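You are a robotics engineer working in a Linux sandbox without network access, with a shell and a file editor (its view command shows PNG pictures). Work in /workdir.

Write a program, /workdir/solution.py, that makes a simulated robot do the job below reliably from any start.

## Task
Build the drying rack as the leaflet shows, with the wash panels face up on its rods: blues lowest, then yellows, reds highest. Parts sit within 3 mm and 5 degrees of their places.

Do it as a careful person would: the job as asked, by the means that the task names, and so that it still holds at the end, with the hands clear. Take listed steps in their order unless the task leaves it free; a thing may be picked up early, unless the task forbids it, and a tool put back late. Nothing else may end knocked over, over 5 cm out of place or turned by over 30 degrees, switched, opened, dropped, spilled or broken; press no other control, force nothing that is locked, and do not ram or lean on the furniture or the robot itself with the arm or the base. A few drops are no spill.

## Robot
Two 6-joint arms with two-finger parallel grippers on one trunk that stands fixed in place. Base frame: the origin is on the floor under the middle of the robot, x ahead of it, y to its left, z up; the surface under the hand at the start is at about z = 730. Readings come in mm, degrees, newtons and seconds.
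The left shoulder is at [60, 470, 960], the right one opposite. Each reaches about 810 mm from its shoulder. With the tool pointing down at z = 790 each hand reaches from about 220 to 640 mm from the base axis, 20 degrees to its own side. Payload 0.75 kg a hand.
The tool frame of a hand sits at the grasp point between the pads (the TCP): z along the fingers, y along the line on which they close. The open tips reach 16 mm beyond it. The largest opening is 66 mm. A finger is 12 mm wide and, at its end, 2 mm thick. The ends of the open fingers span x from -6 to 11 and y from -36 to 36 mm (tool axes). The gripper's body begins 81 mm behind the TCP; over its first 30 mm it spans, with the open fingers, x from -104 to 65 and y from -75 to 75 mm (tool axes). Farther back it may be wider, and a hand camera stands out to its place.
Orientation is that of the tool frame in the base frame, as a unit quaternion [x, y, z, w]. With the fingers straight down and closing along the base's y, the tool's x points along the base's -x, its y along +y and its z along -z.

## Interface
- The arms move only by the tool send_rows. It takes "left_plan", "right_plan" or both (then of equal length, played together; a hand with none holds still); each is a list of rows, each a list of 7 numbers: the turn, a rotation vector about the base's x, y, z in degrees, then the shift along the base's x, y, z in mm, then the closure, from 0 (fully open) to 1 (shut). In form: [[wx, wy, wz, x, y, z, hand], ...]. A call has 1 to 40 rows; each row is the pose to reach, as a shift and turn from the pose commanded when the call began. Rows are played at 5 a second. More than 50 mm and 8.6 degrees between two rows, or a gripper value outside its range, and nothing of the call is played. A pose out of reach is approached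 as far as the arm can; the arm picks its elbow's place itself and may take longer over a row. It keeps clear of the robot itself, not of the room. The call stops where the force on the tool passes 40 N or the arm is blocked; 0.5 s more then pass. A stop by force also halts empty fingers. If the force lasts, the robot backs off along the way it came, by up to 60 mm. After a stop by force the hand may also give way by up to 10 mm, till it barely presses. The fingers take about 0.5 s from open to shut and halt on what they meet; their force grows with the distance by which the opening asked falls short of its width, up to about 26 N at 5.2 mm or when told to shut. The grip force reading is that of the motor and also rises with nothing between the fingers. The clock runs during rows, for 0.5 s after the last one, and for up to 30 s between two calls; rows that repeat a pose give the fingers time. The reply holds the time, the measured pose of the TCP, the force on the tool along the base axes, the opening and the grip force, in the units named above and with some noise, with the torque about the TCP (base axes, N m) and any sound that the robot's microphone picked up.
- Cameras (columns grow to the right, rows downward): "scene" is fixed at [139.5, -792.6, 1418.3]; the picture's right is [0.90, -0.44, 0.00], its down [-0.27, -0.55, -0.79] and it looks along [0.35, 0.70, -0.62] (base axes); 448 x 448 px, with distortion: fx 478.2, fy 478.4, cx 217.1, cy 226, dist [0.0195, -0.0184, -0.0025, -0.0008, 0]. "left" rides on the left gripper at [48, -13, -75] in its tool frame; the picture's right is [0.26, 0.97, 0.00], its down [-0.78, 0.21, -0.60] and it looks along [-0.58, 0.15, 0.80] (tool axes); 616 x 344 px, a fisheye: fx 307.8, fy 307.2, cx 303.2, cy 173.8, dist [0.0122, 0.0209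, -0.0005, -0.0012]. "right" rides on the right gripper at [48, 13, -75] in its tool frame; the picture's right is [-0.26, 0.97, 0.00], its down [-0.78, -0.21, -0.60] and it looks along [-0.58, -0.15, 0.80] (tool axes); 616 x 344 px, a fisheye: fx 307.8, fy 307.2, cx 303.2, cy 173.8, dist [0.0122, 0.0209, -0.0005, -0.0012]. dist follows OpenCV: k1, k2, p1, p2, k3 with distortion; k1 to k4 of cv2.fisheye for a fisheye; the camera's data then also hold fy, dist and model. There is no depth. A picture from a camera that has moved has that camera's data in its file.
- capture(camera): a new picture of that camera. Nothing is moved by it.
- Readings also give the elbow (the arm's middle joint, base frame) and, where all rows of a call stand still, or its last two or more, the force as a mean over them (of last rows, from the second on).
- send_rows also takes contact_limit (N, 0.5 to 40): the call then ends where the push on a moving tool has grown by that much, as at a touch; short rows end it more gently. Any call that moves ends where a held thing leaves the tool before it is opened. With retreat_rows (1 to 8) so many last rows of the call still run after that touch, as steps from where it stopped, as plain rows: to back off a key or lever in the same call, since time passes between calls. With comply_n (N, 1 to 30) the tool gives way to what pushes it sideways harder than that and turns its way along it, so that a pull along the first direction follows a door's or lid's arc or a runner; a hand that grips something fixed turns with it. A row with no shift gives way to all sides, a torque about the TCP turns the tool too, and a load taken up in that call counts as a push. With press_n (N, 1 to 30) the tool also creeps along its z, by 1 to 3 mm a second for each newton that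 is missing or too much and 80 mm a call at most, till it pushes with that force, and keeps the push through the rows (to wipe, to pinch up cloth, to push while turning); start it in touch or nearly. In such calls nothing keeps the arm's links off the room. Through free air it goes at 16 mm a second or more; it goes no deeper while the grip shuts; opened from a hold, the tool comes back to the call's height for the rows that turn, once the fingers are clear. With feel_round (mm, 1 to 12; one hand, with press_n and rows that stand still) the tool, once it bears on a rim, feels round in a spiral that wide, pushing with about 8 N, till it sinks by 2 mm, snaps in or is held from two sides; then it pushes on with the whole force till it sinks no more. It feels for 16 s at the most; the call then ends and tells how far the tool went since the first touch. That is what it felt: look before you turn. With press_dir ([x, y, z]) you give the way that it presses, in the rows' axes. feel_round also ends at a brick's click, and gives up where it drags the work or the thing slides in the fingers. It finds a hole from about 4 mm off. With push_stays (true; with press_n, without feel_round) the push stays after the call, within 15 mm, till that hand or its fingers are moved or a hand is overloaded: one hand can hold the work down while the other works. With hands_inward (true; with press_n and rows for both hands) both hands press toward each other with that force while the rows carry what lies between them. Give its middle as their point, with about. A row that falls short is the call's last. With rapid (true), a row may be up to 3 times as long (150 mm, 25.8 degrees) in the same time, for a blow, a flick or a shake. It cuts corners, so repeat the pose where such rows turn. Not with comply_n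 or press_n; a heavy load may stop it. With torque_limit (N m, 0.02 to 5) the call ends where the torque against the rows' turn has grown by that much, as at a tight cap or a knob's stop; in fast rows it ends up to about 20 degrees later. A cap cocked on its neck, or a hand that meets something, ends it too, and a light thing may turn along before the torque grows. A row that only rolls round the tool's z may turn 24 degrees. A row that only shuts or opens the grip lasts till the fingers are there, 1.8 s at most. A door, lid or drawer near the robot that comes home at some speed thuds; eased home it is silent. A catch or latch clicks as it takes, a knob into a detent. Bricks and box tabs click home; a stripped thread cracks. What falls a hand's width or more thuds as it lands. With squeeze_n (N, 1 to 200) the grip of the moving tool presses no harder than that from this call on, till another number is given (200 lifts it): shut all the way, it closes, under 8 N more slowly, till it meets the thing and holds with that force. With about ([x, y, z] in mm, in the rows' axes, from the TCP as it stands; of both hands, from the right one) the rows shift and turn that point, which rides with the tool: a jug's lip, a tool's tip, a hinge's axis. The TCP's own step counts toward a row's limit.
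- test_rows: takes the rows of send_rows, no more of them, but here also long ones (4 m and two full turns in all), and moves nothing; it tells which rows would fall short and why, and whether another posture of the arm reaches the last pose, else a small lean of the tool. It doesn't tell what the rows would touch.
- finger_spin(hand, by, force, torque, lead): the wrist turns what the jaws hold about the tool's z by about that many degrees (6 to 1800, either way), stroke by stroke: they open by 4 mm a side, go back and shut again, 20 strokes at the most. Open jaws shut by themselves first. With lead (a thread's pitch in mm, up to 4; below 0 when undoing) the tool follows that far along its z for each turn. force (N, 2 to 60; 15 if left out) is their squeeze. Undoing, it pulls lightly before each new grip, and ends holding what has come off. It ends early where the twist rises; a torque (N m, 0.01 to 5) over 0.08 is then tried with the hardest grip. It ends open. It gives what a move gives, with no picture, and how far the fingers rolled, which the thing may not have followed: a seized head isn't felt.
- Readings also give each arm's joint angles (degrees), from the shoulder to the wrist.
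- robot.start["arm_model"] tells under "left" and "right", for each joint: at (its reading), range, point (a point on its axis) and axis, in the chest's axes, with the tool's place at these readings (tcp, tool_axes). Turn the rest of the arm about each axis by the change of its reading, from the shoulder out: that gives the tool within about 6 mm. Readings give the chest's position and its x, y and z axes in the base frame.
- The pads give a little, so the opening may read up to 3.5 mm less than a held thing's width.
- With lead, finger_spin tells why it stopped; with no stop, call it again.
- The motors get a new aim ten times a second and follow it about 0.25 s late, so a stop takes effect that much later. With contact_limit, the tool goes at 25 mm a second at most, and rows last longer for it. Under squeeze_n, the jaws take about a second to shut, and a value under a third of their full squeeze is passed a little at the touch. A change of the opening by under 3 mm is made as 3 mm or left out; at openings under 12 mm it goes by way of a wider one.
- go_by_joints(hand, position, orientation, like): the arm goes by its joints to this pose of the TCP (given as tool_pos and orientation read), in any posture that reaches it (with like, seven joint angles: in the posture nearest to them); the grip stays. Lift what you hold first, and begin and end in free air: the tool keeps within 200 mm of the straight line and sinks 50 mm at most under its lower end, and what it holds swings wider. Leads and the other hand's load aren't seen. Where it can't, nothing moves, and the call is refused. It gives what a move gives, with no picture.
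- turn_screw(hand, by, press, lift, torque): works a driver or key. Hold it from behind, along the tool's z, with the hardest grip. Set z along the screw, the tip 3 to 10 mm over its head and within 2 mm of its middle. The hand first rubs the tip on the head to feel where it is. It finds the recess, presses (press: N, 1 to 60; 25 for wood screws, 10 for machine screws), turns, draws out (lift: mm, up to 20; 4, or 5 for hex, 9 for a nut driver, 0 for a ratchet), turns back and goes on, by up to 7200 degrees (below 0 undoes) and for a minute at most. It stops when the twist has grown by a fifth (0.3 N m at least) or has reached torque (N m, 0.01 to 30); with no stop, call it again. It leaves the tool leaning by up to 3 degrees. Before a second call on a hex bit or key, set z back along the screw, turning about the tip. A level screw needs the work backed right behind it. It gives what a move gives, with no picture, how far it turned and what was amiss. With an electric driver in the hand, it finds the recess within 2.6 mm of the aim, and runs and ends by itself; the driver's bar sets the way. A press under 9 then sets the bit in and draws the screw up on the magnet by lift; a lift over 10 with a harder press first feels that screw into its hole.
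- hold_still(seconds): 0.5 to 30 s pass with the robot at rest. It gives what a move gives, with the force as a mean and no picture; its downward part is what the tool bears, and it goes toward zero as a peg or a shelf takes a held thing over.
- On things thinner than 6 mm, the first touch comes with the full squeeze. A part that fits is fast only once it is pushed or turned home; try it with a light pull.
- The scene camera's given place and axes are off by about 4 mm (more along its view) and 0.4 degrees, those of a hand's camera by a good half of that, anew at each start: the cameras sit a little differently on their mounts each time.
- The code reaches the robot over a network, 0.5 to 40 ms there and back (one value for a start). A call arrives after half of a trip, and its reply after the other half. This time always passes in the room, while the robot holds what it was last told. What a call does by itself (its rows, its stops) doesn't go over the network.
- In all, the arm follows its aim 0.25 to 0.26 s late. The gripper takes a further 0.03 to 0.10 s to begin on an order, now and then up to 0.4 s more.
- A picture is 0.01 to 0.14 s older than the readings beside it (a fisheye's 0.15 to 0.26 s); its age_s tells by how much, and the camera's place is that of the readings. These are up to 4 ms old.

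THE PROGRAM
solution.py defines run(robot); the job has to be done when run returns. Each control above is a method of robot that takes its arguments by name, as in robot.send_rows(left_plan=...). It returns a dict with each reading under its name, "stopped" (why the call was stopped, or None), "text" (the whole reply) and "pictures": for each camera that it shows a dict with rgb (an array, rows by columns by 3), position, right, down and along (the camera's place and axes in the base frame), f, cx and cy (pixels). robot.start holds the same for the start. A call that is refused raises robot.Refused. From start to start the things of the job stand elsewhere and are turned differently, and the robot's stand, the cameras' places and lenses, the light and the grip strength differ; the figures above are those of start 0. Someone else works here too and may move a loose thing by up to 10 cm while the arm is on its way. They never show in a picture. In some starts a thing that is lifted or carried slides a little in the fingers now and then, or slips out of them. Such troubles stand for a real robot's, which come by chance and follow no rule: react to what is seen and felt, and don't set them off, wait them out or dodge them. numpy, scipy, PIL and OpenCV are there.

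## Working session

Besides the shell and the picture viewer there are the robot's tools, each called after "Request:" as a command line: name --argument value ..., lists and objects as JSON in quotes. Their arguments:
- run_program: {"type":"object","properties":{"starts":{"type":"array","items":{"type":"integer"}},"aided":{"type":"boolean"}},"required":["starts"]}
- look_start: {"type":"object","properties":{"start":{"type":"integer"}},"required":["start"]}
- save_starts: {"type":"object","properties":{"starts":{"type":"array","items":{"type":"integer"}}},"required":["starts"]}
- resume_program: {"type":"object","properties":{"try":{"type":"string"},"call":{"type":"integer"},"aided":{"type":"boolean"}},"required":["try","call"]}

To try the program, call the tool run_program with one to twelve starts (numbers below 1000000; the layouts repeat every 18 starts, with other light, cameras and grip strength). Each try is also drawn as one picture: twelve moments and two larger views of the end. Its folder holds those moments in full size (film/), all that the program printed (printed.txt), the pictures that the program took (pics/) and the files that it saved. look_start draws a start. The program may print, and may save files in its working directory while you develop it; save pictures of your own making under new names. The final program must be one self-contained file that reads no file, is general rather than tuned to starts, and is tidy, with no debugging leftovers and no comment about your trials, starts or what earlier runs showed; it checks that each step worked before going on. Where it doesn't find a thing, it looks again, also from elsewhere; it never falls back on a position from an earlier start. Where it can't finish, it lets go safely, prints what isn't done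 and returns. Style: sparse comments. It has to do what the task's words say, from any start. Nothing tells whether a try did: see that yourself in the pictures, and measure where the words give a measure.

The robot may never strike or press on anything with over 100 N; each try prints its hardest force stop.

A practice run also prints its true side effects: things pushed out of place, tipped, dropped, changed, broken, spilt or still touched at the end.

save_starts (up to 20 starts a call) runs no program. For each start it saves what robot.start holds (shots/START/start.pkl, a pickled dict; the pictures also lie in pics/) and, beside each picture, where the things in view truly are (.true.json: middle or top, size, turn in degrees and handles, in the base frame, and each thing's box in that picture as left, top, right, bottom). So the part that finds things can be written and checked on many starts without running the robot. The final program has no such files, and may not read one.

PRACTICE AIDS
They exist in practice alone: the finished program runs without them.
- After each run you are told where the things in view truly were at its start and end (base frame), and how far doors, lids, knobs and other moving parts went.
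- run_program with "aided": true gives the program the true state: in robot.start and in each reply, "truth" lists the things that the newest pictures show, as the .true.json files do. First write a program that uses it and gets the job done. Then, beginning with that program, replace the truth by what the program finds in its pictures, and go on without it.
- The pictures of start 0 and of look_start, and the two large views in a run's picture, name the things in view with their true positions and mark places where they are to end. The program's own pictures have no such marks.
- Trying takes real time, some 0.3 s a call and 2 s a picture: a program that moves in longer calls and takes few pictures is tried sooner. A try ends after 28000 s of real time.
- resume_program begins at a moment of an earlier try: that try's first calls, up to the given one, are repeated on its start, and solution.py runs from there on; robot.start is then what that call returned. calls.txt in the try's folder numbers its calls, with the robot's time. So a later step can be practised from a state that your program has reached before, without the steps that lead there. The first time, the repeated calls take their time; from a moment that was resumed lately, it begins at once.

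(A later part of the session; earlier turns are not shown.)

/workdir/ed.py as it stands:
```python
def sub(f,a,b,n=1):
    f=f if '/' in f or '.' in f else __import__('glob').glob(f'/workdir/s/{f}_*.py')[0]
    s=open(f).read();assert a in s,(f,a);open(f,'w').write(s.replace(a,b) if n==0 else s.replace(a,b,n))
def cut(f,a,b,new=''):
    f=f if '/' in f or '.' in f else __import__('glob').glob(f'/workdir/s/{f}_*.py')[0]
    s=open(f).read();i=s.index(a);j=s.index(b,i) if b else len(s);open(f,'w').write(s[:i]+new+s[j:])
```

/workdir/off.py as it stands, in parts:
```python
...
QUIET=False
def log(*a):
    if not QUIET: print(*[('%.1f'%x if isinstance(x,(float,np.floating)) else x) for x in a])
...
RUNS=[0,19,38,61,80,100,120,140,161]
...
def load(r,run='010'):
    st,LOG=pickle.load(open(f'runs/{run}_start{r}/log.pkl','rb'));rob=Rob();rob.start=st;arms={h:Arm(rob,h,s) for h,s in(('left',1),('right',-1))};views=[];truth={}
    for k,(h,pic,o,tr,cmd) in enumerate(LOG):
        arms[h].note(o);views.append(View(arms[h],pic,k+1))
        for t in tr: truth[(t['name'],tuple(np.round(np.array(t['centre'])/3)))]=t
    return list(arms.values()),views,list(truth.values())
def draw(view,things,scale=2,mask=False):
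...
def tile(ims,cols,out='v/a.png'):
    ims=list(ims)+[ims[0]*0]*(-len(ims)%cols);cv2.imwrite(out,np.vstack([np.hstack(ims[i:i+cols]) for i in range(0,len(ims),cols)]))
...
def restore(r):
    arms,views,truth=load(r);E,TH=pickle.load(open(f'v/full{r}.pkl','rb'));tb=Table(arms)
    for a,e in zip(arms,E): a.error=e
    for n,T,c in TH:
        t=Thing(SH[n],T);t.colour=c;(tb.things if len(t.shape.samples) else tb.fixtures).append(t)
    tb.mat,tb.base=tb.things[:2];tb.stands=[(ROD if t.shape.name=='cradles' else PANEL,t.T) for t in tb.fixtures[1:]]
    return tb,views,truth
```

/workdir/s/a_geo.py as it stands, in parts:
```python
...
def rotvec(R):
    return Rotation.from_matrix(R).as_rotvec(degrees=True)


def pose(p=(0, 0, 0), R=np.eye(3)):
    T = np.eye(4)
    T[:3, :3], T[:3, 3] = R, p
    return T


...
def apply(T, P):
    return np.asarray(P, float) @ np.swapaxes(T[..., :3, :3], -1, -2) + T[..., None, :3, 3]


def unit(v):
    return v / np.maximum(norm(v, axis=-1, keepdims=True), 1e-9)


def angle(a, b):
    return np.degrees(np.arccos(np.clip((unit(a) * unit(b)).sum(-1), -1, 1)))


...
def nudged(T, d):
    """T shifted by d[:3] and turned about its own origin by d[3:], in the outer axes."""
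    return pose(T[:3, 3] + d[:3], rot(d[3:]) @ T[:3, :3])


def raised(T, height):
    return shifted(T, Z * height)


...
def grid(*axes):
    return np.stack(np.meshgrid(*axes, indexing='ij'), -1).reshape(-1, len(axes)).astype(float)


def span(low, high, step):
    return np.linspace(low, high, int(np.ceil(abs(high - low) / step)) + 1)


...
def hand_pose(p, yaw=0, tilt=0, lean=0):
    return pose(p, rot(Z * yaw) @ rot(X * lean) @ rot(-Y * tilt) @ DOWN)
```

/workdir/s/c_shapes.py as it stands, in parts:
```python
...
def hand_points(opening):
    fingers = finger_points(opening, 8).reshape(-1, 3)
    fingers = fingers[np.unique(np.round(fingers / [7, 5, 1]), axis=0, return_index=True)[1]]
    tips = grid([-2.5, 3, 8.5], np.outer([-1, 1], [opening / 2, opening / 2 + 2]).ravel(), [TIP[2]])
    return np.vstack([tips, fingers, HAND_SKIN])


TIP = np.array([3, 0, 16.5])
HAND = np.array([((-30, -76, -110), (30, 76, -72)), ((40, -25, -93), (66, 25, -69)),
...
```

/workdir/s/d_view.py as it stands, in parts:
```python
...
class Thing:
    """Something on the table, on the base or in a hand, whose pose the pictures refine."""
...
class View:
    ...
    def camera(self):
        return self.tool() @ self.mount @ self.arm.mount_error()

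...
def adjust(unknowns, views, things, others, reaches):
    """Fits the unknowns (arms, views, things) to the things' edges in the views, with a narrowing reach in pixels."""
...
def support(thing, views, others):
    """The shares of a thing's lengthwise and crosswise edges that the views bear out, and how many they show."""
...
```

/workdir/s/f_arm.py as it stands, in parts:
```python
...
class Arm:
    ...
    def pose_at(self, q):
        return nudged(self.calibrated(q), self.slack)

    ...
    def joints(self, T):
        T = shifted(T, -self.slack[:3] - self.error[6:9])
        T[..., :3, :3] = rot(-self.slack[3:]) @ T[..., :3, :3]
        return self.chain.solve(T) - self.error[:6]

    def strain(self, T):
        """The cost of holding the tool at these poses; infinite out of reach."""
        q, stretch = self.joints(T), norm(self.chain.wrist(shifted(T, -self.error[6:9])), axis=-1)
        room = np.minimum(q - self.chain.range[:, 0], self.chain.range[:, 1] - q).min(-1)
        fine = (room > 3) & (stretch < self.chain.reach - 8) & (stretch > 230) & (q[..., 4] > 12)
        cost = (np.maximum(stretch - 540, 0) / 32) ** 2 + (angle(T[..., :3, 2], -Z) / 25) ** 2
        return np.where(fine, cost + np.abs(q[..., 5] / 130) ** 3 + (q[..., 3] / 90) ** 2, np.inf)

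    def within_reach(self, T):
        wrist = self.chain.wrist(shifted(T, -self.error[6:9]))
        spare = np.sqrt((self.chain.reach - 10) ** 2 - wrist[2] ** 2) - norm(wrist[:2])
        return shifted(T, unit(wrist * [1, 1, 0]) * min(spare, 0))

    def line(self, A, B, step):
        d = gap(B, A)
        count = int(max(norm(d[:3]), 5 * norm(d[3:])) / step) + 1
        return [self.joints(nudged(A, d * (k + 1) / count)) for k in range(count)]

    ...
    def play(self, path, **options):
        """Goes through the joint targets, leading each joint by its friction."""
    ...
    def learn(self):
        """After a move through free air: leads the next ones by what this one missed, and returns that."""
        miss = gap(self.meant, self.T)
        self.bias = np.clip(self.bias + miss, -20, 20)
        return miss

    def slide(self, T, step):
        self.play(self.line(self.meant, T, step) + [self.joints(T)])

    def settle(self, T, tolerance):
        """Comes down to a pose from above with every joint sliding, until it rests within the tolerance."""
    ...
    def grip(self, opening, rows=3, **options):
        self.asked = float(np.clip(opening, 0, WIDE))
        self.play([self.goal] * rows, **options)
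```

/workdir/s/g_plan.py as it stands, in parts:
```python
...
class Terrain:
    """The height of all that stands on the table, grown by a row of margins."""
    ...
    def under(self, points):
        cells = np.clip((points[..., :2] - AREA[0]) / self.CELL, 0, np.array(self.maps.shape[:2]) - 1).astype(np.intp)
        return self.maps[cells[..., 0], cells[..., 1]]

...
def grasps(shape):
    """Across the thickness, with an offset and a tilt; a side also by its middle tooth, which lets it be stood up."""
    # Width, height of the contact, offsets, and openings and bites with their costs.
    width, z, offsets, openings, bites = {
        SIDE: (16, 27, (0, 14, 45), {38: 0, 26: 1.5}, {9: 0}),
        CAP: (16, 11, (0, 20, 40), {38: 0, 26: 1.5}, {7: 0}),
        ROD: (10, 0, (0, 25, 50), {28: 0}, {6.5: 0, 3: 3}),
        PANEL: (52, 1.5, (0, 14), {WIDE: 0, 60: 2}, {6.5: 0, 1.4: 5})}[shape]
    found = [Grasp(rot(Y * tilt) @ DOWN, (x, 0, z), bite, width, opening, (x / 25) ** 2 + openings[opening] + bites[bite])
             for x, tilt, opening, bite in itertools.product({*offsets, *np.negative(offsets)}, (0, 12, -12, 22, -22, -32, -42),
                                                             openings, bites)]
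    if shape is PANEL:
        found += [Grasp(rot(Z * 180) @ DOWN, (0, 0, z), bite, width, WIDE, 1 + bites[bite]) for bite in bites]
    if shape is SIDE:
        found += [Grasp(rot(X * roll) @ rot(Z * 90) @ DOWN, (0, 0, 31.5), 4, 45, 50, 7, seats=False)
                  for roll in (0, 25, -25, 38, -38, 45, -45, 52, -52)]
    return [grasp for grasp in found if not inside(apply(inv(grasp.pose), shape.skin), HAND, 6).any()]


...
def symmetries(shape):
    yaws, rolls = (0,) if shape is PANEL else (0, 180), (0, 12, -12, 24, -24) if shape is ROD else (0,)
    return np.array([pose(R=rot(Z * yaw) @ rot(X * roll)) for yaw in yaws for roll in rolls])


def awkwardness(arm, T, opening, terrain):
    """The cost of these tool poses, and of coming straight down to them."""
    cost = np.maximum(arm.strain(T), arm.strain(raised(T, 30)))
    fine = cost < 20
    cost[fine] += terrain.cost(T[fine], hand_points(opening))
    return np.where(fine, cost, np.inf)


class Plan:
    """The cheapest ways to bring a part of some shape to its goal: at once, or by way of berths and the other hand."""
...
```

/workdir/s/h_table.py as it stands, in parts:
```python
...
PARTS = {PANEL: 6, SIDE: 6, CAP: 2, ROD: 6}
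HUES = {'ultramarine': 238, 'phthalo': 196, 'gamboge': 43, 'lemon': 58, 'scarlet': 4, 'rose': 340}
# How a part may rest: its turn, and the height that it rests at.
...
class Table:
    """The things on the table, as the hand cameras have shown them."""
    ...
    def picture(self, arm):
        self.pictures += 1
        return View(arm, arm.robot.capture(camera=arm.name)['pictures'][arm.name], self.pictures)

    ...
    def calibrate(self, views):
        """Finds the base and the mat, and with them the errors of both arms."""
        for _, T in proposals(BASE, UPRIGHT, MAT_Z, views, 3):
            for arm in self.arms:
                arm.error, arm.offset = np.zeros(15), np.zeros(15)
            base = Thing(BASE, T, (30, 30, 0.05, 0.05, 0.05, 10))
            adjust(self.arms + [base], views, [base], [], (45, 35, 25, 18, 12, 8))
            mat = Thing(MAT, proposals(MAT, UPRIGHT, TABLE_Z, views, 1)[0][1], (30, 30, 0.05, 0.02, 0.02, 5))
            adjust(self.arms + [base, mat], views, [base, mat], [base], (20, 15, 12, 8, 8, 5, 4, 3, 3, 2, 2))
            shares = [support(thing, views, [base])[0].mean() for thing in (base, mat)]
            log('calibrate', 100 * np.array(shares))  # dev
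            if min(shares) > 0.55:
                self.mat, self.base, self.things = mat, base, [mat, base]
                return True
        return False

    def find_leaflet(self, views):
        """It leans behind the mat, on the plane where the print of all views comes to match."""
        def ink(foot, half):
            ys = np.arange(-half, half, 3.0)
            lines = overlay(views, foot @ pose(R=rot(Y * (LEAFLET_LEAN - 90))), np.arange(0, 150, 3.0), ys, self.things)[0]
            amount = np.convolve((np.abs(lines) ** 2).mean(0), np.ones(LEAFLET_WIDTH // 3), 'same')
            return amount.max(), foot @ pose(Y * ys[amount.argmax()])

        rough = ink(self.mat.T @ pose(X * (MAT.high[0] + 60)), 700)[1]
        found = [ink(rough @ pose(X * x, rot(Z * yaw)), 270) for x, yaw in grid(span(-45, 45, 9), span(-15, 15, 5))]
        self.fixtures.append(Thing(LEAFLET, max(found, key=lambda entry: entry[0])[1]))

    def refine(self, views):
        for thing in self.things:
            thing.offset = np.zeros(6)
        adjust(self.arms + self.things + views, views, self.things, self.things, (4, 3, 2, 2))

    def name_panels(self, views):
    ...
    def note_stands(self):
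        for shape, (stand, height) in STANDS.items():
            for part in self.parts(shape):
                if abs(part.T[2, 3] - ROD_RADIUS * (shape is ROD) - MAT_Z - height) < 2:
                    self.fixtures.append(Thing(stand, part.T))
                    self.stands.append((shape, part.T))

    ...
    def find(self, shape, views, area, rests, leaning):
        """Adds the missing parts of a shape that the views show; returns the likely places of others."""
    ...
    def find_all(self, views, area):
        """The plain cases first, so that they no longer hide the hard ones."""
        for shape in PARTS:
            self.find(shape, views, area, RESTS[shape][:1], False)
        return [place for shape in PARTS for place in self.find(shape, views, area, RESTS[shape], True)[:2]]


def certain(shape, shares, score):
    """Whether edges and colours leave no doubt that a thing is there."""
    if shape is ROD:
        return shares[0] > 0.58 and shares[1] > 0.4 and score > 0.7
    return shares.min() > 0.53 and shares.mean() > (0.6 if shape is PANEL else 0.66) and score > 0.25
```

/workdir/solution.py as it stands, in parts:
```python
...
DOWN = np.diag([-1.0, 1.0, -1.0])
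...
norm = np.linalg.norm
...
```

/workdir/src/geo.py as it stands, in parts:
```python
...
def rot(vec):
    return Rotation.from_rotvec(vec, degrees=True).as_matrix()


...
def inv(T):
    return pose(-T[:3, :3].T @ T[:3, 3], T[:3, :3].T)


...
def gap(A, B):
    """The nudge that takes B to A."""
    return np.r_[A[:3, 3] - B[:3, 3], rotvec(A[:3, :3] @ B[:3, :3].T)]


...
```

```bash
cd /workdir && python - <<'E'
from ed import *
cut('h',"        rough = ink(",'    def refine','''        foot = ink(self.mat.T @ pose(X * (MAT.high[0] + 60)), 700)[1]
        for shift, turn in ((15, 0), (0, 4), (5, 0), (0, 1.5)):
            tries = [ink(foot @ pose(X * k * shift, rot(Z * k * turn)), 270) for k in range(-3, 4)]
            foot = max(tries, key=lambda entry: entry[0])[1]
        self.fixtures.append(Thing(LEAFLET, foot))

''')
sub('h','''def certain(''','''    def berths(self, shape, terrain):
        """Free places to put a part down between two grips, each with a penalty."""
        spots = grid(span(-140, 140, 14), span(-400, 400, 16), range(0, 180, 15) if shape is not PANEL else range(-60, 61, 15))
        poses = np.tile(np.eye(4), (len(spots), 1, 1))
        poses[:, :3, :3], poses[:, :2, 3] = rot(spots[:, 2:] * Z), spots[:, :2]
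        poses = raised(self.mat.T @ poses, MAT_HEIGHT + ROD_RADIUS * (shape is ROD))
        poses = poses[np.abs(poses[:, 1, 3]) < 330]
        sole = grid(span(shape.low[0], shape.high[0], 10), span(shape.low[1], shape.high[1], 10), [0])
        ground = terrain.under(apply(poses, sole))
        floor = ground[..., 0].max(1)
        free = (ground[..., 0].min(1) > floor - 1) & (ground[..., 3].max(1) < floor + Terrain.MARGINS[3, 1] + 1)
        free &= (np.abs(floor - MAT_Z) < 1) | (np.abs(floor - MAT_Z - BASE_HEIGHT) < 1) & (shape is SIDE)
        poses = raised(poses[free], (floor[free] - MAT_Z)[:, None])
        chosen = np.random.default_rng(self.pictures).permutation(len(poses))
        chosen = chosen[np.argsort(np.abs(poses[chosen, 1, 3]) + 3 * np.arange(len(poses)) ** 0.6)[:300]]
        vacant = [T for kind, T in self.stands if kind is shape and terrain.under(apply(T, sole))[:, 0].max() < T[2, 3] + 2]
        return [(T, 3 if shape in STANDS else 0) for T in poses[chosen]] + [(T, 0) for T in vacant]


def certain(''')
sub('h','\n\n\n    def berths','\n\n    def berths')
E
cat > s/i_build.py <<'E'
# ---------------------------------------------------------------- the job

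# Tool poses of the left hand for the first look: x, y, z, yaw, tilt, lean. The right hand mirrors them.
SURVEY = np.array([(340, 140, 970, 0, 0, 0), (420, 120, 930, 0, -18, 0), (430, 150, 930, -60, -5, 0),
                   (400, 70, 910, -10, 20, 15), (330, 170, 920, -90, -15, 0), (300, 60, 920, 20, -20, -15),
                   (320, 280, 920, 0, -22, 0), (480, 260, 920, -10, -20, 0), (400, 280, 920, 65, -5, 0),
                   (460, 440, 920, 0, -18, 0), (310, 460, 930, 10, -10, 10), (480, 430, 920, -75, 10, 0)])
PARK = np.array([300, 330, 970, 0, 0, 0])
SQUEEZE = {SIDE: 200, CAP: 200, ROD: 200, PANEL: 12}


def mirrored(arm, row):
    x, y, z, *turn = row * [1, arm.side, 1, arm.side, 1, arm.side]
    return hand_pose((x, y, z), *turn)


class Slot:
    """A place on the rack, in the base's frame, and the part that has been brought there."""

    def __init__(self, shape, x, y, z, yaw=0, colour=None, below=None):
        self.shape, self.local, self.colour, self.below = shape, pose((x, y, z), rot(Z * yaw)), colour, below
        self.part = None

    def __str__(self):
        x, y, z = self.local[:3, 3]
        where = ('far' if x > 0 else 'near') if self.shape is ROD else 'left' if y > 0 else 'right'
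        return f'the {where} {self.colour + " " if self.colour else ""}{self.shape.name}, {z:.0f} mm up'

    def miss(self, local):
        """How far a pose in the base's frame is from this place, and the same pose named as the place is."""
        if self.shape is ROD:
            axis = local[:3, 0] * np.sign(local[1, 0])
            local = pose(local[:3, 3], rot(np.degrees(np.cross(Y, axis))) @ self.local[:3, :3] if axis[1] > 0.9 else np.eye(3))
        local = min(local @ symmetries(self.shape), key=lambda T: norm(gap(T, self.local)[3:]))
        return gap(local, self.local), local


def leaflet_steps():
    steps, stacks = [], [None, None]
    for level, colours in enumerate((('ultramarine', 'phthalo'), ('gamboge', 'lemon'), ('scarlet', 'rose'), None)):
        floor = BASE_HEIGHT + level * SIDE_HEIGHT
        stacks = [Slot(SIDE if colours else CAP, 0, y, floor, below=below) for y, below in zip((STACK_Y, -STACK_Y), stacks)]
        steps.append(stacks)
        if colours:
            axis = floor + SIDE_HEIGHT - NOTCH_DEPTH + ROD_RADIUS
            steps.append([Slot(ROD, x, 0, axis, 90) for x in (NOTCH_X, -NOTCH_X)])
            steps.append([Slot(PANEL, 0, y, axis + ROD_RADIUS, colour=c) for y, c in zip((PANEL_Y, -PANEL_Y), colours)])
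    return steps


class Stuck(Exception):
    """The job can't go on."""


class Builder:
    def __init__(self, robot):
        self.arms = [Arm(robot, 'left', 1), Arm(robot, 'right', -1)]
        self.table, self.steps = Table(self.arms), leaflet_steps()
        self.slots = [slot for step in self.steps for slot in step]

    # ------------------------------------------------------------ moving

    def outline(self, arm):
        hand = hand_points(round(arm.opening))
        return np.vstack([hand, apply(arm.load.local, arm.load.shape.skin)]) if arm.load else hand

    def above(self, arm, T, margin, points=None):
        """The lowest pose from T upward that keeps this margin."""
        room = self.table.terrain().room(T[None], self.outline(arm) if points is None else points)[0, margin]
        return arm.within_reach(raised(T, max(0, -room)))

    def travel(self, arm, T):
        """Up, across as low as is safe, and down; the other arm makes way first."""
        for other in self.arms:
            if other is not arm and norm(gap(other.meant, mirrored(other, PARK))) > 20:
                self.cross(other, mirrored(other, PARK))
        self.cross(arm, T)

    def cross(self, arm, T):
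        start, terrain, points = arm.meant, self.table.terrain(), self.outline(arm)
        for extra in range(0, 200, 10):
            height = max(start[2, 3], T[2, 3]) + extra
            a, b = (arm.within_reach(raised(P, height - P[2, 3])) for P in (start, T))
            path = arm.arc(arm.joints(a), arm.joints(b), 10)
            if terrain.room(np.array([arm.pose_at(q) for q in path]), points)[:, -1].min() >= 0 or height > 990:
                break
        up = arm.line(start, a, 25) + [arm.joints(a)] if height > start[2, 3] + 3 else []
        down = [path[-1]] + arm.line(b, T, 22) if height > T[2, 3] + 3 else []
        arm.play(up + arm.arc(arm.joints(a), path[-1], 30) + down + [arm.joints(T)] * 2)
        arm.learn()

    # ------------------------------------------------------------ looking

    def survey(self, rows):
        views = []
        for arm in self.arms:
            for row in rows:
                self.travel(arm, self.above(arm, mirrored(arm, row), -1))
                views.append(self.table.picture(arm))
        return views

    def look_at(self, point, earlier):
        """A picture of this point, from another direction than the earlier views."""
        terrain, found = self.table.terrain(), []
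        seen_from = np.array([view.camera()[:3, 3] - point for view in earlier] or [-Z])
        for arm in self.arms:
            poses = np.array([hand_pose(point, yaw, tilt) @ pose(np.array([-48, 13 * arm.side, 75]) * (1 - far / 90))
                              for yaw, tilt, far in grid(range(-120, 121, 30), (-28, -14, 0, 14), (190, 240))])
            poses = np.array([T @ pose(-2 * T[:3, :3].T @ (T[:3, 3] - point)) for T in poses])
            cost = arm.strain(poses) + np.where(terrain.room(poses, hand_points(WIDE))[:, -1] < 0, np.inf, 0)
            eyes = apply(poses, [48, -13 * arm.side, -75])[:, 0] - point
            cost += norm(eyes, axis=1) / 25 + angle(eyes, Z) / 15 + np.maximum(0, 40 - angle(eyes[:, None], seen_from).min(1)) / 3
            found.append((cost.min(), arm, poses[cost.argmin()]))
        cost, arm, T = min(found, key=lambda entry: entry[0])
        if not np.isfinite(cost):
            return []
        self.travel(arm, T)
        arm.grip(WIDE)
        return [self.look(arm)]

    def look(self, arm):
        """A new picture, laid onto what is known."""
        table, view = self.table, self.table.picture(arm)
        table.base.doubt, table.base.offset = (0.7, 0.7, 0.05, 0.02, 0.02, 0.4), np.zeros(6)
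        adjust([view, table.base], [view], [thing for thing in table.things if thing is not arm.load], table.things, (4, 3, 2, 2))
        arm.slack = view.slack
        log('  look', view.number, view.slack, table.base.offset[[0, 1, 5]])  # dev
        VIEWS.append((view, [(t, t.local, t.holder) for t in table.things]))  # dev
        return view

    def take_stock(self):
        table, views = self.table, self.survey(SURVEY)
        if not table.calibrate(views):
            views += self.survey(SURVEY[::-1] + [25, -25, 15, 15, 0, 0])
            if not table.calibrate(views):
                raise Stuck('the base was not found')
        doubtful = table.find_all(views, table.area())
        table.refine(views)
        table.find_leaflet(views)
        for arm in self.arms:
            arm.blur = 1.2
        for _ in range(2):
            for point in doubtful:
                views += self.look_at(point, views[-2:])
            doubtful = table.find_all(views, table.area())
        table.name_panels(views)
        table.note_stands()

    def search(self, part, views):
        """Drops a part that is not where it should be, and looks for it there, around there, then everywhere."""
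        table, shape, point = self.table, part.shape, part.middle * [1, 1, 0] + Z * MAT_Z
        log('search', shape.name, point)  # dev
        table.things.remove(part)
        area = np.clip(point[:2] + [[-230], [230]], *table.area())
        count, places = len(table.parts(shape)), [point, point]
        for turn in range(4):
            views = views + ([view for place in places for view in self.look_at(place, views)] if turn < 3 else self.survey(SURVEY))
            places = table.find(shape, views, area if turn < 3 else table.area(), RESTS[shape], True)[:2]
            if len(table.parts(shape)) > count:
                table.name_panels(views)
                return
            places += [point + rot(Z * (a + 45 * turn)) @ X * 90 for a in (0, 120, 240)]

    # ------------------------------------------------------------ handling

    def seen(self, part, views, doubt):
        """Refits a part; False where the views gainsay it."""
        start = part.local
        shares = fit(part, [start], doubt, views, self.table.things, (5, 4, 3, 2))
        counts = support(part, views, self.table.things)[1]
        log('  seen', part.shape.name, 100 * shares, counts, gap(part.local, start))  # dev
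        return shares[0] > 0.5 and shares[1] > (0.4 if counts[1] > 12 else 0.1)

    def measure_load(self, arm, view):
        part = arm.load
        start = part.local
        shares = fit(part, [start], (2, 0.4, 2, 1, 2, 0.8), [view], self.table.things, (5, 4, 3, 2))
        log('  in hand', 100 * shares, support(part, [view], self.table.things)[1], gap(part.local, start))  # dev

    def pick(self, arm, part, grasp):
        T = part.T @ grasp.pose
        arm.asked = WIDE
        self.travel(arm, self.above(arm, raised(T @ pose(Z * -25), 40), -1, hand_points(WIDE)))
        before, view = part.T, self.look(arm)
        if not self.seen(part, [view], (2, 2, 0.3, 0.3, 0.3, 1.5)):
            part.set(before, part.holder)
            self.search(part, [view])
            return False
        T = part.T @ grasp.pose
        arm.asked = grasp.opening
        hover = self.above(arm, T, 3, hand_points(grasp.opening))
        hover = raised(T, max(hover[2, 3] - T[2, 3], apply(part.T, part.shape.body.reshape(-1, 3))[:, 2].max() + 3 - apply(T, TIP)[0, 2]))
        self.travel(arm, raised(hover, 15))
        for attempt in range(3):
            arm.settle(hover, 1.2 if grasp.seats else 0.6)
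            arm.slide(T, 6)
            miss = gap(T, arm.T)
            log('  down', miss)  # dev
            if norm(miss[:3]) < (2.2 if grasp.seats else 1.5):
                break
            arm.slide(hover, 8)
        else:
            return False
        arm.grip(0, 5, squeeze_n=SQUEEZE[part.shape])
        log('  gripped', arm.opening, gap(T, arm.T))  # dev
        if not -4.5 < arm.opening - grasp.width < 2:
            self.release(arm, grasp.opening)
            return False
        nominal = inv(grasp.pose)
        local = inv(arm.T) @ part.T
        contact = apply(grasp.pose, TIP)[0]
        d = gap(local @ pose(contact), nominal @ pose(contact)) * [1, 0, 1, 0, 1, 0]
        part.holder, part.local, arm.load = arm, nudged(nominal @ pose(contact), d) @ pose(-contact), part
        arm.slide(arm.within_reach(raised(arm.T, 30)), 8)
        return True

    def release(self, arm, opening):
        part, arm.load = arm.load, None
        if part:
            part.set(part.T)
            part.since = self.table.pictures + 1
        arm.grip(opening, 4)
        arm.slide(raised(arm.meant, 25), 8)
        arm.asked = WIDE
        self.cross(arm, self.above(arm, raised(arm.meant @ pose(Z * -25), 15), -1, hand_points(WIDE)))

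    def goal(self, slot):
        below = slot.below.part.T @ pose(Z * SIDE_HEIGHT) if slot.below else None
        return self.table.base.T @ slot.local if below is None else below

    def put(self, arm, grasp, plan, slot):
        part, shape = arm.load, arm.load.shape
        self.measure_load(arm, self.look(arm))
        for attempt in range(4):
            terrain = self.table.terrain()
            T, final = plan.put(arm, grasp, part.local, terrain)
            if T is None:
                raise Stuck('no place for the part in the hand')
            self.travel(arm, self.above(arm, raised(T @ inv(part.local), 25), -1))
            self.measure_load(arm, self.look(arm))
            plan.places[0] = self.goal(slot)
            if final:
                T = min(plan.places[0] @ symmetries(shape), key=lambda P: norm(gap(P, T)))
            tool = T @ inv(part.local)
            pegged = final and shape in (SIDE, CAP)
            arm.settle(raised(tool, PEG_HEIGHT + 3 if pegged else NOTCH_DEPTH + 2 if final and shape is ROD else 8), 0.6 if final else 1.5)
            arm.slide(raised(tool, -4 if pegged else -1.5), 3)
            miss = gap(arm.T, tool)
            log('  put', final, miss)  # dev
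            if pegged:  # dev
                self.measure_load(arm, self.look(arm))  # dev
                arm.slide(raised(tool, -12), 3)  # dev
                miss = gap(arm.T, tool)  # dev
                log('  pressed', miss)  # dev
                self.measure_load(arm, self.look(arm))  # dev
                arm.slide(raised(tool, -1), 3)  # dev
            if miss[2] < 3:
                break
            arm.slide(raised(tool, 30), 8)
        self.release(arm, grasp.opening)
        part.set(T, self.table.base if final else None)
        view = self.look(arm)
        if not self.seen(part, [view], (2, 2, 1, 0.7, 0.7, 1.5)):
            self.search(part, [view])
        elif final:
            miss, local = slot.miss(part.local)
            log('  placed', miss)  # dev
            if norm(miss[:2]) < 2.2 and abs(miss[2]) < 2 and norm(miss[3:]) < 3:
                part.local, slot.part = nudged(slot.local, miss * [1, 1, 0, 0, 0, 1]), part

    def choose(self, slot, avoid):
        """The part, hand and grasp that fill a slot most easily."""
        table, shape = self.table, slot.shape
        terrain = table.terrain()
        used = [other.part for other in self.slots]
        parts = [part for part in table.parts(shape) if part not in used and part.colour == slot.colour]
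        if not parts:
            raise Stuck(f'no part found for {slot}')
        for berths in (False, True):
            others = [(self.goal(other), 0) for step in self.steps if slot in step for other in step
                      if other is not slot and not other.part and shape in STANDS]
            plan = Plan(self.arms, shape, self.goal(slot), table.berths(shape, terrain) + others if berths else [], terrain)
            picks = [(*plan.pick(part.T, table.terrain(part), avoid), part) for part in parts]
            cost, arm, grasp, symmetry, part = min(picks, key=lambda entry: entry[0])
            if cost < 16:
                break
        if not np.isfinite(cost):
            raise Stuck(f'no way to bring a part to {slot}')
        part.local = part.local @ symmetry
        log('plan', str(slot), cost, arm.name, 'from', part.middle, 'grasp', gap(grasp.pose, pose(R=DOWN)), grasp.opening)  # dev
        return plan, arm, part, grasp

    def fill(self, slot):
        avoid = []
        for _ in range(9):
            plan, arm, part, grasp = self.choose(slot, avoid)
            if self.pick(arm, part, grasp):
                self.put(arm, grasp, plan, slot)
            else:
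                avoid.append((arm, grasp))
            if slot.part:
                return
        raise Stuck(f'{slot} would not sit')

    def build(self):
        self.take_stock()
        for slot in self.slots:
            self.fill(slot)

    def finish(self):
        for arm in self.arms:
            if arm.load:
                self.release(arm, WIDE)
            self.cross(arm, mirrored(arm, PARK))


def run(robot):
    builder = Builder(robot)
    try:
        builder.build()
    except (Stuck, Halted) as reason:
        print('Not done:', reason)
    builder.finish()
E
cat > t10.py <<'E'
# dry run of the planner
exec(open('off.py').read())
for r in map(int,sys.argv[1:]) if sys.argv[1:] else RUNS:
    tb,views,truth=restore(r);B=Builder.__new__(Builder);B.arms=tb.arms;B.table=tb;B.steps=leaflet_steps();B.slots=sum(B.steps,[]);QUIET=True;out=[];t0=time.time()
    try:
      for slot in B.slots:
        o=[]
        while not slot.part and len(o)<5:
            plan,arm,part,grasp=B.choose(slot,[]);terr=tb.terrain(part)
            c0=awkwardness(arm,(part.T@grasp.pose)[None],grasp.opening,terr)[0]
            T,final=plan.put(arm,grasp,inv(grasp.pose),terr);c1=awkwardness(arm,(T@grasp.pose)[None],grasp.opening,terr)[0];part.set(T);tb.pictures+=1
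            g=gap(grasp.pose,pose(R=DOWN))
            o.append('%s%s[%d,%d]%.0f+%.0f'%(arm.name[0].upper(),'' if grasp.seats else 't',g[0],g[4] if grasp.seats else 0,c0,c1)+('' if final else '>(%d,%d,%d)'%tuple(T[:3,3])))
            if final: slot.part=part
        out.append(slot.shape.name[0]+':'+' '.join(o))
    except Stuck as e: out.append('STUCK '+str(e))
    print(r,tb.base.T[:2,3],'%.0fs'%(time.time()-t0),' | '.join(out))
E
export OMP_NUM_THREADS=1; (python t10.py 0 19 38 61 > /tmp/a.txt 2>&1 &) ; python t10.py 80 100 120 140 161 > /tmp/b.txt 2>&1; sleep 5; cat /tmp/a.txt /tmp/b.txt
```

```text
Traceback (most recent call last):
  File "/workdir/t10.py", line 9, in <module>
    plan,arm,part,grasp=B.choose(slot,[]);terr=tb.terrain(part)
                        ~~~~~~~~^^^^^^^^^
  File "s/i_build.py", line 282, in choose
    plan = Plan(self.arms, shape, self.goal(slot), table.berths(shape, terrain) + others if berths else [], terrain)
  File "s/g_plan.py", line 88, in __init__
    costs = self.costs(self.places, terrain).min(1)
            ~~~~~~~~~~^^^^^^^^^^^^^^^^^^^^^^
  File "s/g_plan.py", line 99, in costs
    return np.stack([awkwardness(arm, alike @ grasp.pose, grasp.opening, terrain) for arm, grasp in self.holds], -1)
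                     ~~~~~~~~~~~^^^^^^^^^^^^^^^^^^^^^^^^^^^^^^^^^^^^^^^^^^^^^^^^^
  File "s/g_plan.py", line 74, in awkwardness
    cost = np.maximum(arm.strain(T), arm.strain(raised(T, 30)))
                      ~~~~~~~~~~^^^
  File "s/f_arm.py", line 58, in strain
    q, stretch = self.joints(T), norm(self.chain.wrist(shifted(T, -self.error[6:9])), axis=-1)
                 ~~~~~~~~~~~^^^
  File "s/f_arm.py", line 54, in joints
    return self.chain.solve(T) - self.error[:6]
           ~~~~~~~~~~~~~~~~^^^
  File "s/b_kin.py", line 42, in solve
    F = Rotation.from_euler('ZY', np.stack([turn, fore], -1)).as_matrix()
        ~~~~~~~~~~~~~~~~~~~^^^^^^^^^^^^^^^^^^^^^^^^^^^^^^^^^^
  File "scipy/spatial/transform/_rotation.pyx", line 1428, in scipy.spatial.transform._rotation.Rotation.from_euler
  File "scipy/spatial/transform/_rotation.pyx", line 541, in scipy.spatial.transform._rotation._format_angles
ValueError: Expected `angles` to be at most 2-dimensional with width equal to number of axes specified, got (1, 2, 2) for shape
Traceback (most recent call last):
  File "/workdir/t10.py", line 9, in <module>
    plan,arm,part,grasp=B.choose(slot,[]);terr=tb.terrain(part)
                        ~~~~~~~~^^^^^^^^^
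  File "s/i_build.py", line 282, in choose
    plan = Plan(self.arms, shape, self.goal(slot), table.berths(shape, terrain) + others if berths else [], terrain)
  File "s/g_plan.py", line 88, in __init__
    costs = self.costs(self.places, terrain).min(1)
            ~~~~~~~~~~^^^^^^^^^^^^^^^^^^^^^^
  File "s/g_plan.py", line 99, in costs
    return np.stack([awkwardness(arm, alike @ grasp.pose, grasp.opening, terrain) for arm, grasp in self.holds], -1)
                     ~~~~~~~~~~~^^^^^^^^^^^^^^^^^^^^^^^^^^^^^^^^^^^^^^^^^^^^^^^^^
  File "s/g_plan.py", line 74, in awkwardness
    cost = np.maximum(arm.strain(T), arm.strain(raised(T, 30)))
                      ~~~~~~~~~~^^^
  File "s/f_arm.py", line 58, in strain
    q, stretch = self.joints(T), norm(self.chain.wrist(shifted(T, -self.error[6:9])), axis=-1)
                 ~~~~~~~~~~~^^^
  File "s/f_arm.py", line 54, in joints
    return self.chain.solve(T) - self.error[:6]
           ~~~~~~~~~~~~~~~~^^^
  File "s/b_kin.py", line 42, in solve
    F = Rotation.from_euler('ZY', np.stack([turn, fore], -1)).as_matrix()
        ~~~~~~~~~~~~~~~~~~~^^^^^^^^^^^^^^^^^^^^^^^^^^^^^^^^^^
  File "scipy/spatial/transform/_rotation.pyx", line 1428, in scipy.spatial.transform._rotation.Rotation.from_euler
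  File "scipy/spatial/transform/_rotation.pyx", line 541, in scipy.spatial.transform._rotation._format_angles
ValueError: Expected `angles` to be at most 2-dimensional with width equal to number of axes specified, got (1, 2, 2) for shape
```

```bash
cd /workdir && python - <<'E'
from ed import *
sub('b',"np.stack([turn, fore], -1)).as_matrix()","np.c_[turn.ravel(), fore.ravel()]).as_matrix().reshape(*d.shape, 3, 3)")
sub('i',"""            poses = np.array([hand_pose(point, yaw, tilt) @ pose(np.array([-48, 13 * arm.side, 75]) * (1 - far / 90))
                              for yaw, tilt, far in grid(range(-120, 121, 30), (-28, -14, 0, 14), (190, 240))])
            poses = np.array([T @ pose(-2 * T[:3, :3].T @ (T[:3, 3] - point)) for T in poses])
""","""            lens = LENS * [1, arm.side, 1]
            poses = np.array([hand_pose(point, yaw, tilt) @ pose(unit(lens) * far - lens)
                              for yaw, tilt, far in grid(range(-120, 121, 30), (-28, -14, 0, 14), (190, 240, 290))])
""")
sub('i',"apply(poses, [48, -13 * arm.side, -75])","apply(poses, lens)")
sub('c',"TIP = np.array([3, 0, 16.5])","TIP, LENS = np.array([3, 0, 16.5]), np.array([48, -13, -75.0])")
E
export OMP_NUM_THREADS=1; (python t10.py 0 19 38 61 > /tmp/a.txt 2>&1 &) ; python t10.py 80 100 120 140 161 > /tmp/b.txt 2>&1; sleep 5; cat /tmp/a.txt /tmp/b.txt
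```

```text
80 [553.4  -0.6] 3s s:L[-14,-21]1+1 | s:L[-14,-21]1+3>(501,0,759) R[-14,-21]3+1 | r:R[-25,-21]2+3 | r:R[0,-12]1+3 | STUCK no way to bring a part to the left ultramarine panel, 52 mm up
100 [456.  101.7] 10s s:L[3,0]0+0 | s:L[-12,-12]1+2 | r:L[3,0]1+0 | r:L[3,0]1+0 | p:R[-18,-42]6+7>(455,65,794) L[0,-12]1+1 | p:R[-18,-42]5+7 | s:L[3,0]0+0 | s:L[-12,-12]1+2 | r:L[3,0]1+0 | r:L[3,0]1+0 | p:R[3,0]1+1>(465,-98,752) R[-18,-42]5+7>(455,65,830) L[0,-12]1+1 | p:R[-18,-42]6+7 | s:L[3,0]0+0 | s:Lt[0,0]8+3>(462,277,742) L[-14,-21]1+2 | r:L[3,0]1+0 | r:L[5,12]1+1 | p:R[-18,-42]7+9>(455,65,866) L[0,-12]2+1 | p:L[-14,-21]5+2 | c:L[-39,-12]1+1 | c:R[-39,-12]1+4
120 [554.5   0.3] 3s s:L[-14,-21]1+1 | s:L[-14,-21]1+3>(502,0,759) R[-1,-32]3+2 | r:R[-25,-21]2+3 | r:R[0,-21]2+2 | STUCK no way to bring a part to the left ultramarine panel, 52 mm up
140 [550.9  56.7] 3s s:L[1,-12]0+1 | s:L[-12,-12]1+1>(499,56,759) R[-2,-42]6+4 | r:L[0,-12]1+3 | r:L[0,-12]1+1 | STUCK no way to bring a part to the left ultramarine panel, 52 mm up
161 [504.4   6.2] 14s s:L[1,-12]0+1 | s:L[-12,-12]0+1>(452,5,759) R[0,-21]2+1 | r:L[0,-12]1+3 | r:L[0,-12]1+1 | p:R[-18,-42]7+9 | p:R[-14,-21]2+3 | s:L[1,-12]1+1 | s:L[3,0]0+0>(326,4,742) R[-12,-12]0+1 | r:L[-24,-12]2+2 | r:L[0,-12]2+1 | p:R[3,0]1+1>(516,-193,752) R[-18,-42]5+9 | p:R[0,-21]2+4 | s:L[-12,-12]0+1 | s:L[3,0]2+0>(326,4,742) R[-12,-12]0+1 | r:L[-24,-12]2+2 | r:L[0,-12]2+1 | p:R[-18,-42]10+9 | p:R[0,-21]2+4 | c:L[-20,-21]4+2 | c:R[-39,-12]1+1
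```

```bash
cd /workdir && cat /tmp/a.txt; python - <<'E'
from ed import *
sub('g',"PANEL: (52, 1.5, (0, 14), {WIDE: 0, 60: 2}, {6.5: 0, 1.4: 5})","PANEL: (52, 1.5, (0, 14, 49), {WIDE: 0, 60: 2}, {6.5: 0, 1.0: 5})")
sub('h',"""        for thing in self.things:
            thing.offset = np.zeros(6)
""","""        for thing in self.things:
            thing.offset = np.zeros(6)
""")
sub('h',"(30, 30, 0.05, 0.02, 0.02, 5))","(30, 30, 0.01, 0.001, 0.001, 5))")
sub('t10.py',"tb,views,truth=restore(r);","tb,views,truth=restore(r);tb.mat.local=pose((*tb.mat.T[:2,3],730),rot(Z*rotvec(tb.mat.T[:3,:3])[2]));")
E
export OMP_NUM_THREADS=1; (python t10.py 0 19 38 61 > /tmp/a.txt 2>&1 &) ; python t10.py 80 100 120 140 161 > /tmp/b.txt 2>&1; sleep 5; cat /tmp/a.txt /tmp/b.txt
```

```text
0 [510.4 -43.1] 15s s:L[-14,-21]2+1 | s:L[-14,-21]2+3>(458,-42,759) R[1,-12]1+0 | r:R[0,-12]1+2 | r:R[0,-12]1+1 | p:R[-14,-21]3+4 | p:R[-13,-12]1+2 | s:L[-14,-21]2+2 | s:L[1,-12]1+0>(332,-43,742) R[1,-12]1+0 | r:L[-25,-21]2+3 | r:L[-24,-12]2+2 | p:R[3,0]1+1>(521,-242,752) R[-16,-32]3+4 | p:R[0,-12]1+2 | s:L[-12,-12]1+3 | s:Lt[0,0]6+6>(332,-43,742) R[1,-12]0+1 | r:L[31,21]2+4 | r:L[-24,-12]2+2 | p:R[3,0]1+1>(521,-242,752) R[-16,-32]3+4 | p:R[0,-12]1+3 | c:L[-39,-12]1+3 | c:R[-39,-12]1+1
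19 [606.  -50.3] 3s s:L[-46,-32]3+4 | s:Lt[0,0]5+6>(596,-33,759) R[-15,-32]3+2 | r:R[-25,-21]2+4 | r:R[0,-12]1+3 | STUCK no way to bring a part to the left ultramarine panel, 52 mm up
38 [551.7  50.7] 13s s:L[-12,-12]0+1 | s:L[-12,-12]0+2>(499,51,759) R[-15,-32]5+3 | r:L[0,-12]1+3 | r:L[0,-12]1+1 | p:R[-18,-42]7+9>(551,14,794) L[-16,-32]5+3 | p:R[-18,-42]5+9 | s:L[-12,-12]1+1 | s:L[3,0]0+0>(359,52,742) R[-15,-32]2+3 | r:L[-24,-12]2+2 | r:L[0,-12]2+1 | p:R[-18,-42]8+9>(551,14,830) L[-16,-32]5+3 | p:R[-18,-42]5+9 | s:L[-12,-12]0+1 | s:Lt[0,0]6+6>(373,52,742) R[-1,-32]3+4 | r:L[6,21]2+3 | r:L[0,-12]2+1 | p:R[-21,-42]6+7>(551,14,866) L[-16,-32]6+3 | p:R[-21,-42]5+7 | c:L[-39,-12]1+1 | c:R[-40,-21]4+4
61 [454.9  55.2] 9s s:L[3,0]0+0 | s:L[-14,-21]2+4 | r:L[0,-12]1+1 | r:L[3,0]1+0 | p:R[-14,-21]3+3>(454,19,794) L[0,-12]3+1 | p:R[-14,-21]2+3 | s:L[3,0]0+0 | s:L[-14,-21]2+4 | r:L[3,0]1+1 | r:L[3,0]1+0 | p:R[0,-21]3+5>(454,19,830) L[0,-21]2+2 | p:R[-14,-21]2+4 | s:L[3,0]0+0 | s:Lt[0,0]1+0>(277,55,742) R[-12,-12]0+1 | r:L[0,-12]2+1 | r:L[5,12]1+2 | p:R[-14,-21]2+5>(454,19,866) L[-14,-21]2+2 | p:R[-14,-21]2+5 | c:L[-39,-12]1+1 | c:R[-39,-12]1+2
0 [510.4 -43.1] 16s s:L[-14,-21]2+1 | s:L[-14,-21]2+3>(458,-42,759) R[1,-12]1+0 | r:R[0,-12]1+2 | r:R[3,0]0+1 | p:R[0,-21]3+5 | p:R[0,-12]1+2 | s:L[-14,-21]2+2 | s:L[-11,0]0+1>(332,-43,742) R[1,-12]1+0 | r:L[-25,-21]2+3 | r:L[-24,-12]2+2 | p:R[3,0]0+0>(521,-242,752) R[-16,-32]3+4 | p:R[0,-12]1+2 | s:L[-12,-12]1+3 | s:Lt[0,0]6+6>(332,-43,742) R[1,-12]0+1 | r:L[31,21]2+4 | r:L[-24,-12]2+2 | p:R[3,0]0+0>(521,-242,752) R[-16,-32]3+4 | p:R[0,-12]1+3 | c:L[-39,-12]1+3 | c:R[-39,-12]1+1
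19 [606.  -50.3] 23s s:L[-46,-32]3+4 | s:Lt[0,0]5+6>(596,-33,759) R[-15,-32]3+2 | r:R[-25,-21]2+4 | r:R[0,-12]1+3 | p:R[-53,-42]10+6 | p:R[-16,-32]3+4 | s:L[-46,-32]2+4 | s:L[-14,-21]3+1>(428,-48,742) R[-14,-21]1+2 | r:L[0,-21]2+2>(403,-49,753) R[-25,-21]2+5 | r:L[-27,-32]4+5 | p:R[-13,-12]1+1>(616,-249,752) R[-53,-42]7+6 | p:R[-16,-32]3+4 | s:L[-46,-32]3+5 | s:Lt[0,0]7+4>(428,-48,742) R[-14,-21]1+2 | r:L[0,-21]2+2>(403,-49,753) R[-25,-21]2+5 | r:L[-27,-32]4+6 | p:R[-11,0]0+1>(615,-334,752) R[-53,-42]9+6 | p:R[-16,-32]4+4 | c:L[-44,-42]7+5 | c:R[-39,-12]1+4
38 [551.7  50.7] 15s s:L[-12,-12]0+1 | s:L[-12,-12]0+2>(499,51,759) R[-15,-32]5+3 | r:L[0,-12]1+3 | r:L[3,0]0+2 | p:R[-51,-32]6+5>(551,14,794) L[-16,-32]5+3 | p:R[-18,-42]5+9 | s:L[-12,-12]1+1 | s:L[3,0]0+0>(359,52,742) R[-15,-32]2+3 | r:L[-24,-12]2+2 | r:L[3,0]0+2 | p:R[-18,-42]8+9>(551,14,830) L[-16,-32]5+3 | p:R[-18,-42]5+9 | s:L[-12,-12]0+1 | s:Lt[0,0]9+3>(373,52,742) R[-15,-32]2+3 | r:L[6,21]2+3 | r:L[3,0]0+3 | p:R[-53,-42]9+6>(551,14,866) L[-16,-32]6+3 | p:R[-53,-42]8+6 | c:L[-39,-12]1+1 | c:R[-40,-21]4+4
61 [454.9  55.2] 10s s:L[3,0]0+0 | s:L[-14,-21]2+4 | r:L[3,0]0+1 | r:L[3,0]0+0 | p:R[-14,-21]3+3>(454,19,794) L[0,-12]3+1 | p:R[-14,-21]2+3 | s:L[3,0]0+0 | s:L[-14,-21]2+4 | r:L[3,0]0+1 | r:L[3,0]1+0 | p:R[0,-21]3+5>(454,19,830) L[0,-21]2+2 | p:R[-14,-21]2+4 | s:L[3,0]0+0 | s:Lt[0,0]1+0>(277,55,742) R[-12,-12]0+1 | r:L[3,0]1+1 | r:L[5,12]1+2 | p:R[-14,-21]2+5>(454,19,866) L[-14,-21]2+2 | p:R[-14,-21]2+5 | c:L[-39,-12]1+1 | c:R[-39,-12]1+2
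80 [553.4  -0.6] 16s s:L[-14,-21]1+1 | s:L[-14,-21]1+3>(501,0,759) R[-14,-21]3+1 | r:R[-25,-21]2+3 | r:R[0,-12]1+3 | p:R[-53,-42]10+7 | p:R[-16,-32]3+4 | s:L[-14,-21]2+2 | s:L[-11,0]1+0>(375,1,742) R[-14,-21]1+1 | r:L[31,21]2+4 | r:L[-24,-12]2+2 | p:R[-11,0]0+1>(562,-200,752) R[-53,-42]7+7 | p:R[-16,-32]3+4 | s:L[-12,-12]1+4 | s:Lt[0,0]7+4>(375,1,742) R[-14,-21]1+2 | r:L[31,21]2+5 | r:L[-24,-12]2+2 | p:R[-57,-42]8+7 | p:R[-16,-32]4+4 | c:L[-39,-12]1+3 | c:R[-39,-12]1+3
100 [456.  101.7] 10s s:L[3,0]0+0 | s:L[-12,-12]1+2 | r:L[3,0]0+0 | r:L[3,0]0+0 | p:R[-18,-42]6+7>(455,65,794) L[0,-12]1+1 | p:R[-18,-42]5+7 | s:L[3,0]0+0 | s:L[-12,-12]1+2 | r:L[3,0]0+0 | r:L[3,0]1+0 | p:R[3,0]0+0>(465,-98,752) R[-18,-42]5+7>(455,65,830) L[0,-12]1+1 | p:R[-18,-42]6+7 | s:L[3,0]0+0 | s:Lt[0,0]8+3>(462,277,742) L[-14,-21]1+2 | r:L[3,0]1+0 | r:L[5,12]1+1 | p:R[-18,-42]7+9>(455,65,866) L[0,-12]2+1 | p:L[-14,-21]5+2 | c:L[-39,-12]1+1 | c:R[-39,-12]1+4
120 [554.5   0.3] 13s s:L[-14,-21]1+1 | s:L[-14,-21]1+3>(502,0,759) R[-1,-32]3+2 | r:R[-25,-21]2+3 | r:R[0,-21]2+2 | p:R[-57,-42]7+7 | p:R[-16,-32]3+4 | s:L[-14,-21]1+2 | s:L[-11,0]0+0>(376,1,742) R[-14,-21]1+2 | r:L[31,21]2+4 | r:L[-24,-12]2+2 | p:R[-11,0]0+1>(563,-199,752) R[-53,-42]7+7 | p:R[-16,-32]3+4 | s:L[0,-21]1+3 | s:L[1,-12]0+1>(376,1,742) R[-14,-21]1+2 | r:L[31,21]2+5 | r:L[-24,-12]2+2 | p:R[-49,-21]4+4>(554,-35,866) L[-53,-42]7+4 | p:R[-16,-32]4+5 | c:L[-39,-12]1+3 | c:R[-39,-12]1+3
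140 [550.9  56.7] 16s s:L[1,-12]0+1 | s:L[-12,-12]1+1>(499,56,759) R[-2,-42]6+4 | r:L[0,-12]1+3 | r:L[3,0]0+2 | p:R[-51,-32]6+6>(551,20,794) L[-16,-32]5+3 | p:R[-51,-32]5+6 | s:L[-12,-12]1+1 | s:L[3,0]0+0>(359,56,742) R[-15,-32]2+3 | r:L[0,-12]2+3 | r:L[3,0]0+2 | p:R[-51,-32]8+6>(551,20,830) L[-16,-32]5+3 | p:R[-51,-32]5+6 | s:L[-12,-12]1+1 | s:Lt[0,0]6+6>(359,56,742) R[-15,-32]3+4 | r:L[-24,-12]2+2 | r:L[3,0]0+2 | p:R[-53,-42]9+6>(551,20,866) L[-16,-32]6+3 | p:R[-53,-42]8+6 | c:L[-39,-12]1+1 | c:R[-40,-21]4+5
161 [504.4   6.2] 14s s:L[-12,-12]0+1 | s:L[-12,-12]0+1>(452,5,759) R[0,-21]2+1 | r:L[0,-12]1+3 | r:L[0,-12]1+1 | p:R[-51,-32]7+5 | p:R[-14,-21]2+3 | s:L[1,-12]1+1 | s:L[3,0]0+0>(326,4,742) R[-12,-12]0+1 | r:L[-24,-12]2+2 | r:L[-22,0]0+2 | p:R[3,0]0+0>(516,-193,752) R[-18,-42]5+9 | p:R[0,-21]2+4 | s:L[-12,-12]0+1 | s:L[3,0]2+0>(326,4,742) R[-12,-12]0+1 | r:L[-24,-12]2+2 | r:L[0,-12]2+1 | p:R[-18,-42]8+9 | p:R[0,-21]2+4 | c:L[-20,-21]4+2 | c:R[-39,-12]1+1
```

```bash
cd /workdir && cat > mk.py <<'E'
# mk.py dev [patch code] | final
import sys,glob,re
src=''.join(open(f).read() for f in sorted(glob.glob('/workdir/s/*.py')))
if sys.argv[1]=='final':
    src=''.join(l for l in src.splitlines(True) if not l.rstrip().endswith('# dev'))
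else:
    src+='''

import pickle,collections,traceback,time as _t
np.set_printoptions(precision=1,suppress=True,linewidth=220)
VIEWS=collections.deque(maxlen=1);REC=[];LOGF=None
def log(*a):
    print(len(REC),*[('%.1f'%x if isinstance(x,(float,np.floating)) else x) for x in a],file=LOGF,flush=True)
def _slim(o):
    o=dict(o)
    if 'pictures' in o: o['pictures']={k:{a:b for a,b in p.items() if a!='rgb'} for k,p in o['pictures'].items()}
    return o
class _Rec:
    def __init__(s,r): s.r=r;s.start=r.start;s.Refused=r.Refused
    def __getattr__(s,n):
        def f(**k):
            o=getattr(s.r,n)(**k);REC.append((n,k,_slim(o)))
            if o.get('stopped'): log('STOPPED',o['stopped'])
            if 'sound' in o.get('text','').lower() or 'thud' in o.get('text',''): log('SOUND',[l for l in o['text'].splitlines() if 'sound' in l.lower() or 'thud' in l])
            return o
        return f
_run=run
def run(robot):
    global LOGF
    LOGF=open('log.txt','w');t0=_t.process_time()
    try: _run(_Rec(robot))
    except Exception: log(traceback.format_exc());print(traceback.format_exc()[-300:])
    pickle.dump((_slim(robot.start),REC),open('rec.pkl','wb'));log('cpu',_t.process_time()-t0)
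'''+(sys.argv[2] if len(sys.argv)>2 else '')+'\n'
open('/workdir/solution.py','w').write(src);compile(src,'s','exec');print(len(src.splitlines()),'lines')
E
cat > rp.py <<'E'
# replay a recorded run offline: B=replay('011_start0',upto=call)
exec(open('off.py').read())
class Done(BaseException): pass
class Replay:
    class Refused(Exception): pass
    def __init__(s,d,upto):
        s.d='runs/'+d;s.start,s.rec=pickle.load(open(s.d+'/rec.pkl','rb'));s.i=0;s.upto=min(upto,len(s.rec))
        s.pics=[f for f in sorted(glob.glob(s.d+'/pics/*.png'),key=lambda f:int(os.path.basename(f).split('_')[0])) if not os.path.basename(f).startswith('000')]
    def __getattr__(s,n):
        def f(**k):
            if s.i>=s.upto: raise Done
            if n=='capture':
                while s.i<s.upto-1 and s.rec[s.i][0]!=n: s.i+=1;print('skip call',s.i)
            elif s.rec[s.i][0]=='capture':
                print('extra call',s.i);return [o for m,_,o in s.rec[:s.i] if m!='capture'][-1]
            m,_,o=s.rec[s.i];s.i+=1
            if m=='capture':
                j=sum(r[0]=='capture' for r in s.rec[:s.i])-1
                o=dict(o,pictures={c:dict(p,rgb=cv2.imread(s.pics[j])[:,:,::-1]) for c,p in o['pictures'].items()})
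            return o
        return f
VIEWS=[]
def replay(d,upto=10**9,show=10**9):
    global log,ROB
    ROB=Replay(d,upto);B=Builder(ROB)
    def log(*a):
        if ROB.i>=show: print(ROB.i,*[('%.1f'%x if isinstance(x,(float,np.floating)) else x) for x in a])
    try: B.build()
    except (Done,Stuck,Halted) as e: print('ended',repr(e))
    return B
def state(n):
    view,S=[x for x in VIEWS if x[0].number==n][0];out=[]
    for t,l,h in S:
        c=Thing(t.shape,l);c.holder=h if isinstance(h,Arm) else None
        if isinstance(h,Thing): c.local=[x[1] for x in S if x[0] is h][0]@l
        out.append(c)
    return view,out
def show(ns,cols=3,scale=1,marks=True):
    tile([draw(state(n)[0],state(n)[1] if marks else [],scale) for n in ns],cols)
E
python mk.py dev "
_steps=leaflet_steps
def leaflet_steps(): return _steps()[:3]"
```

```text
1323 lines
```

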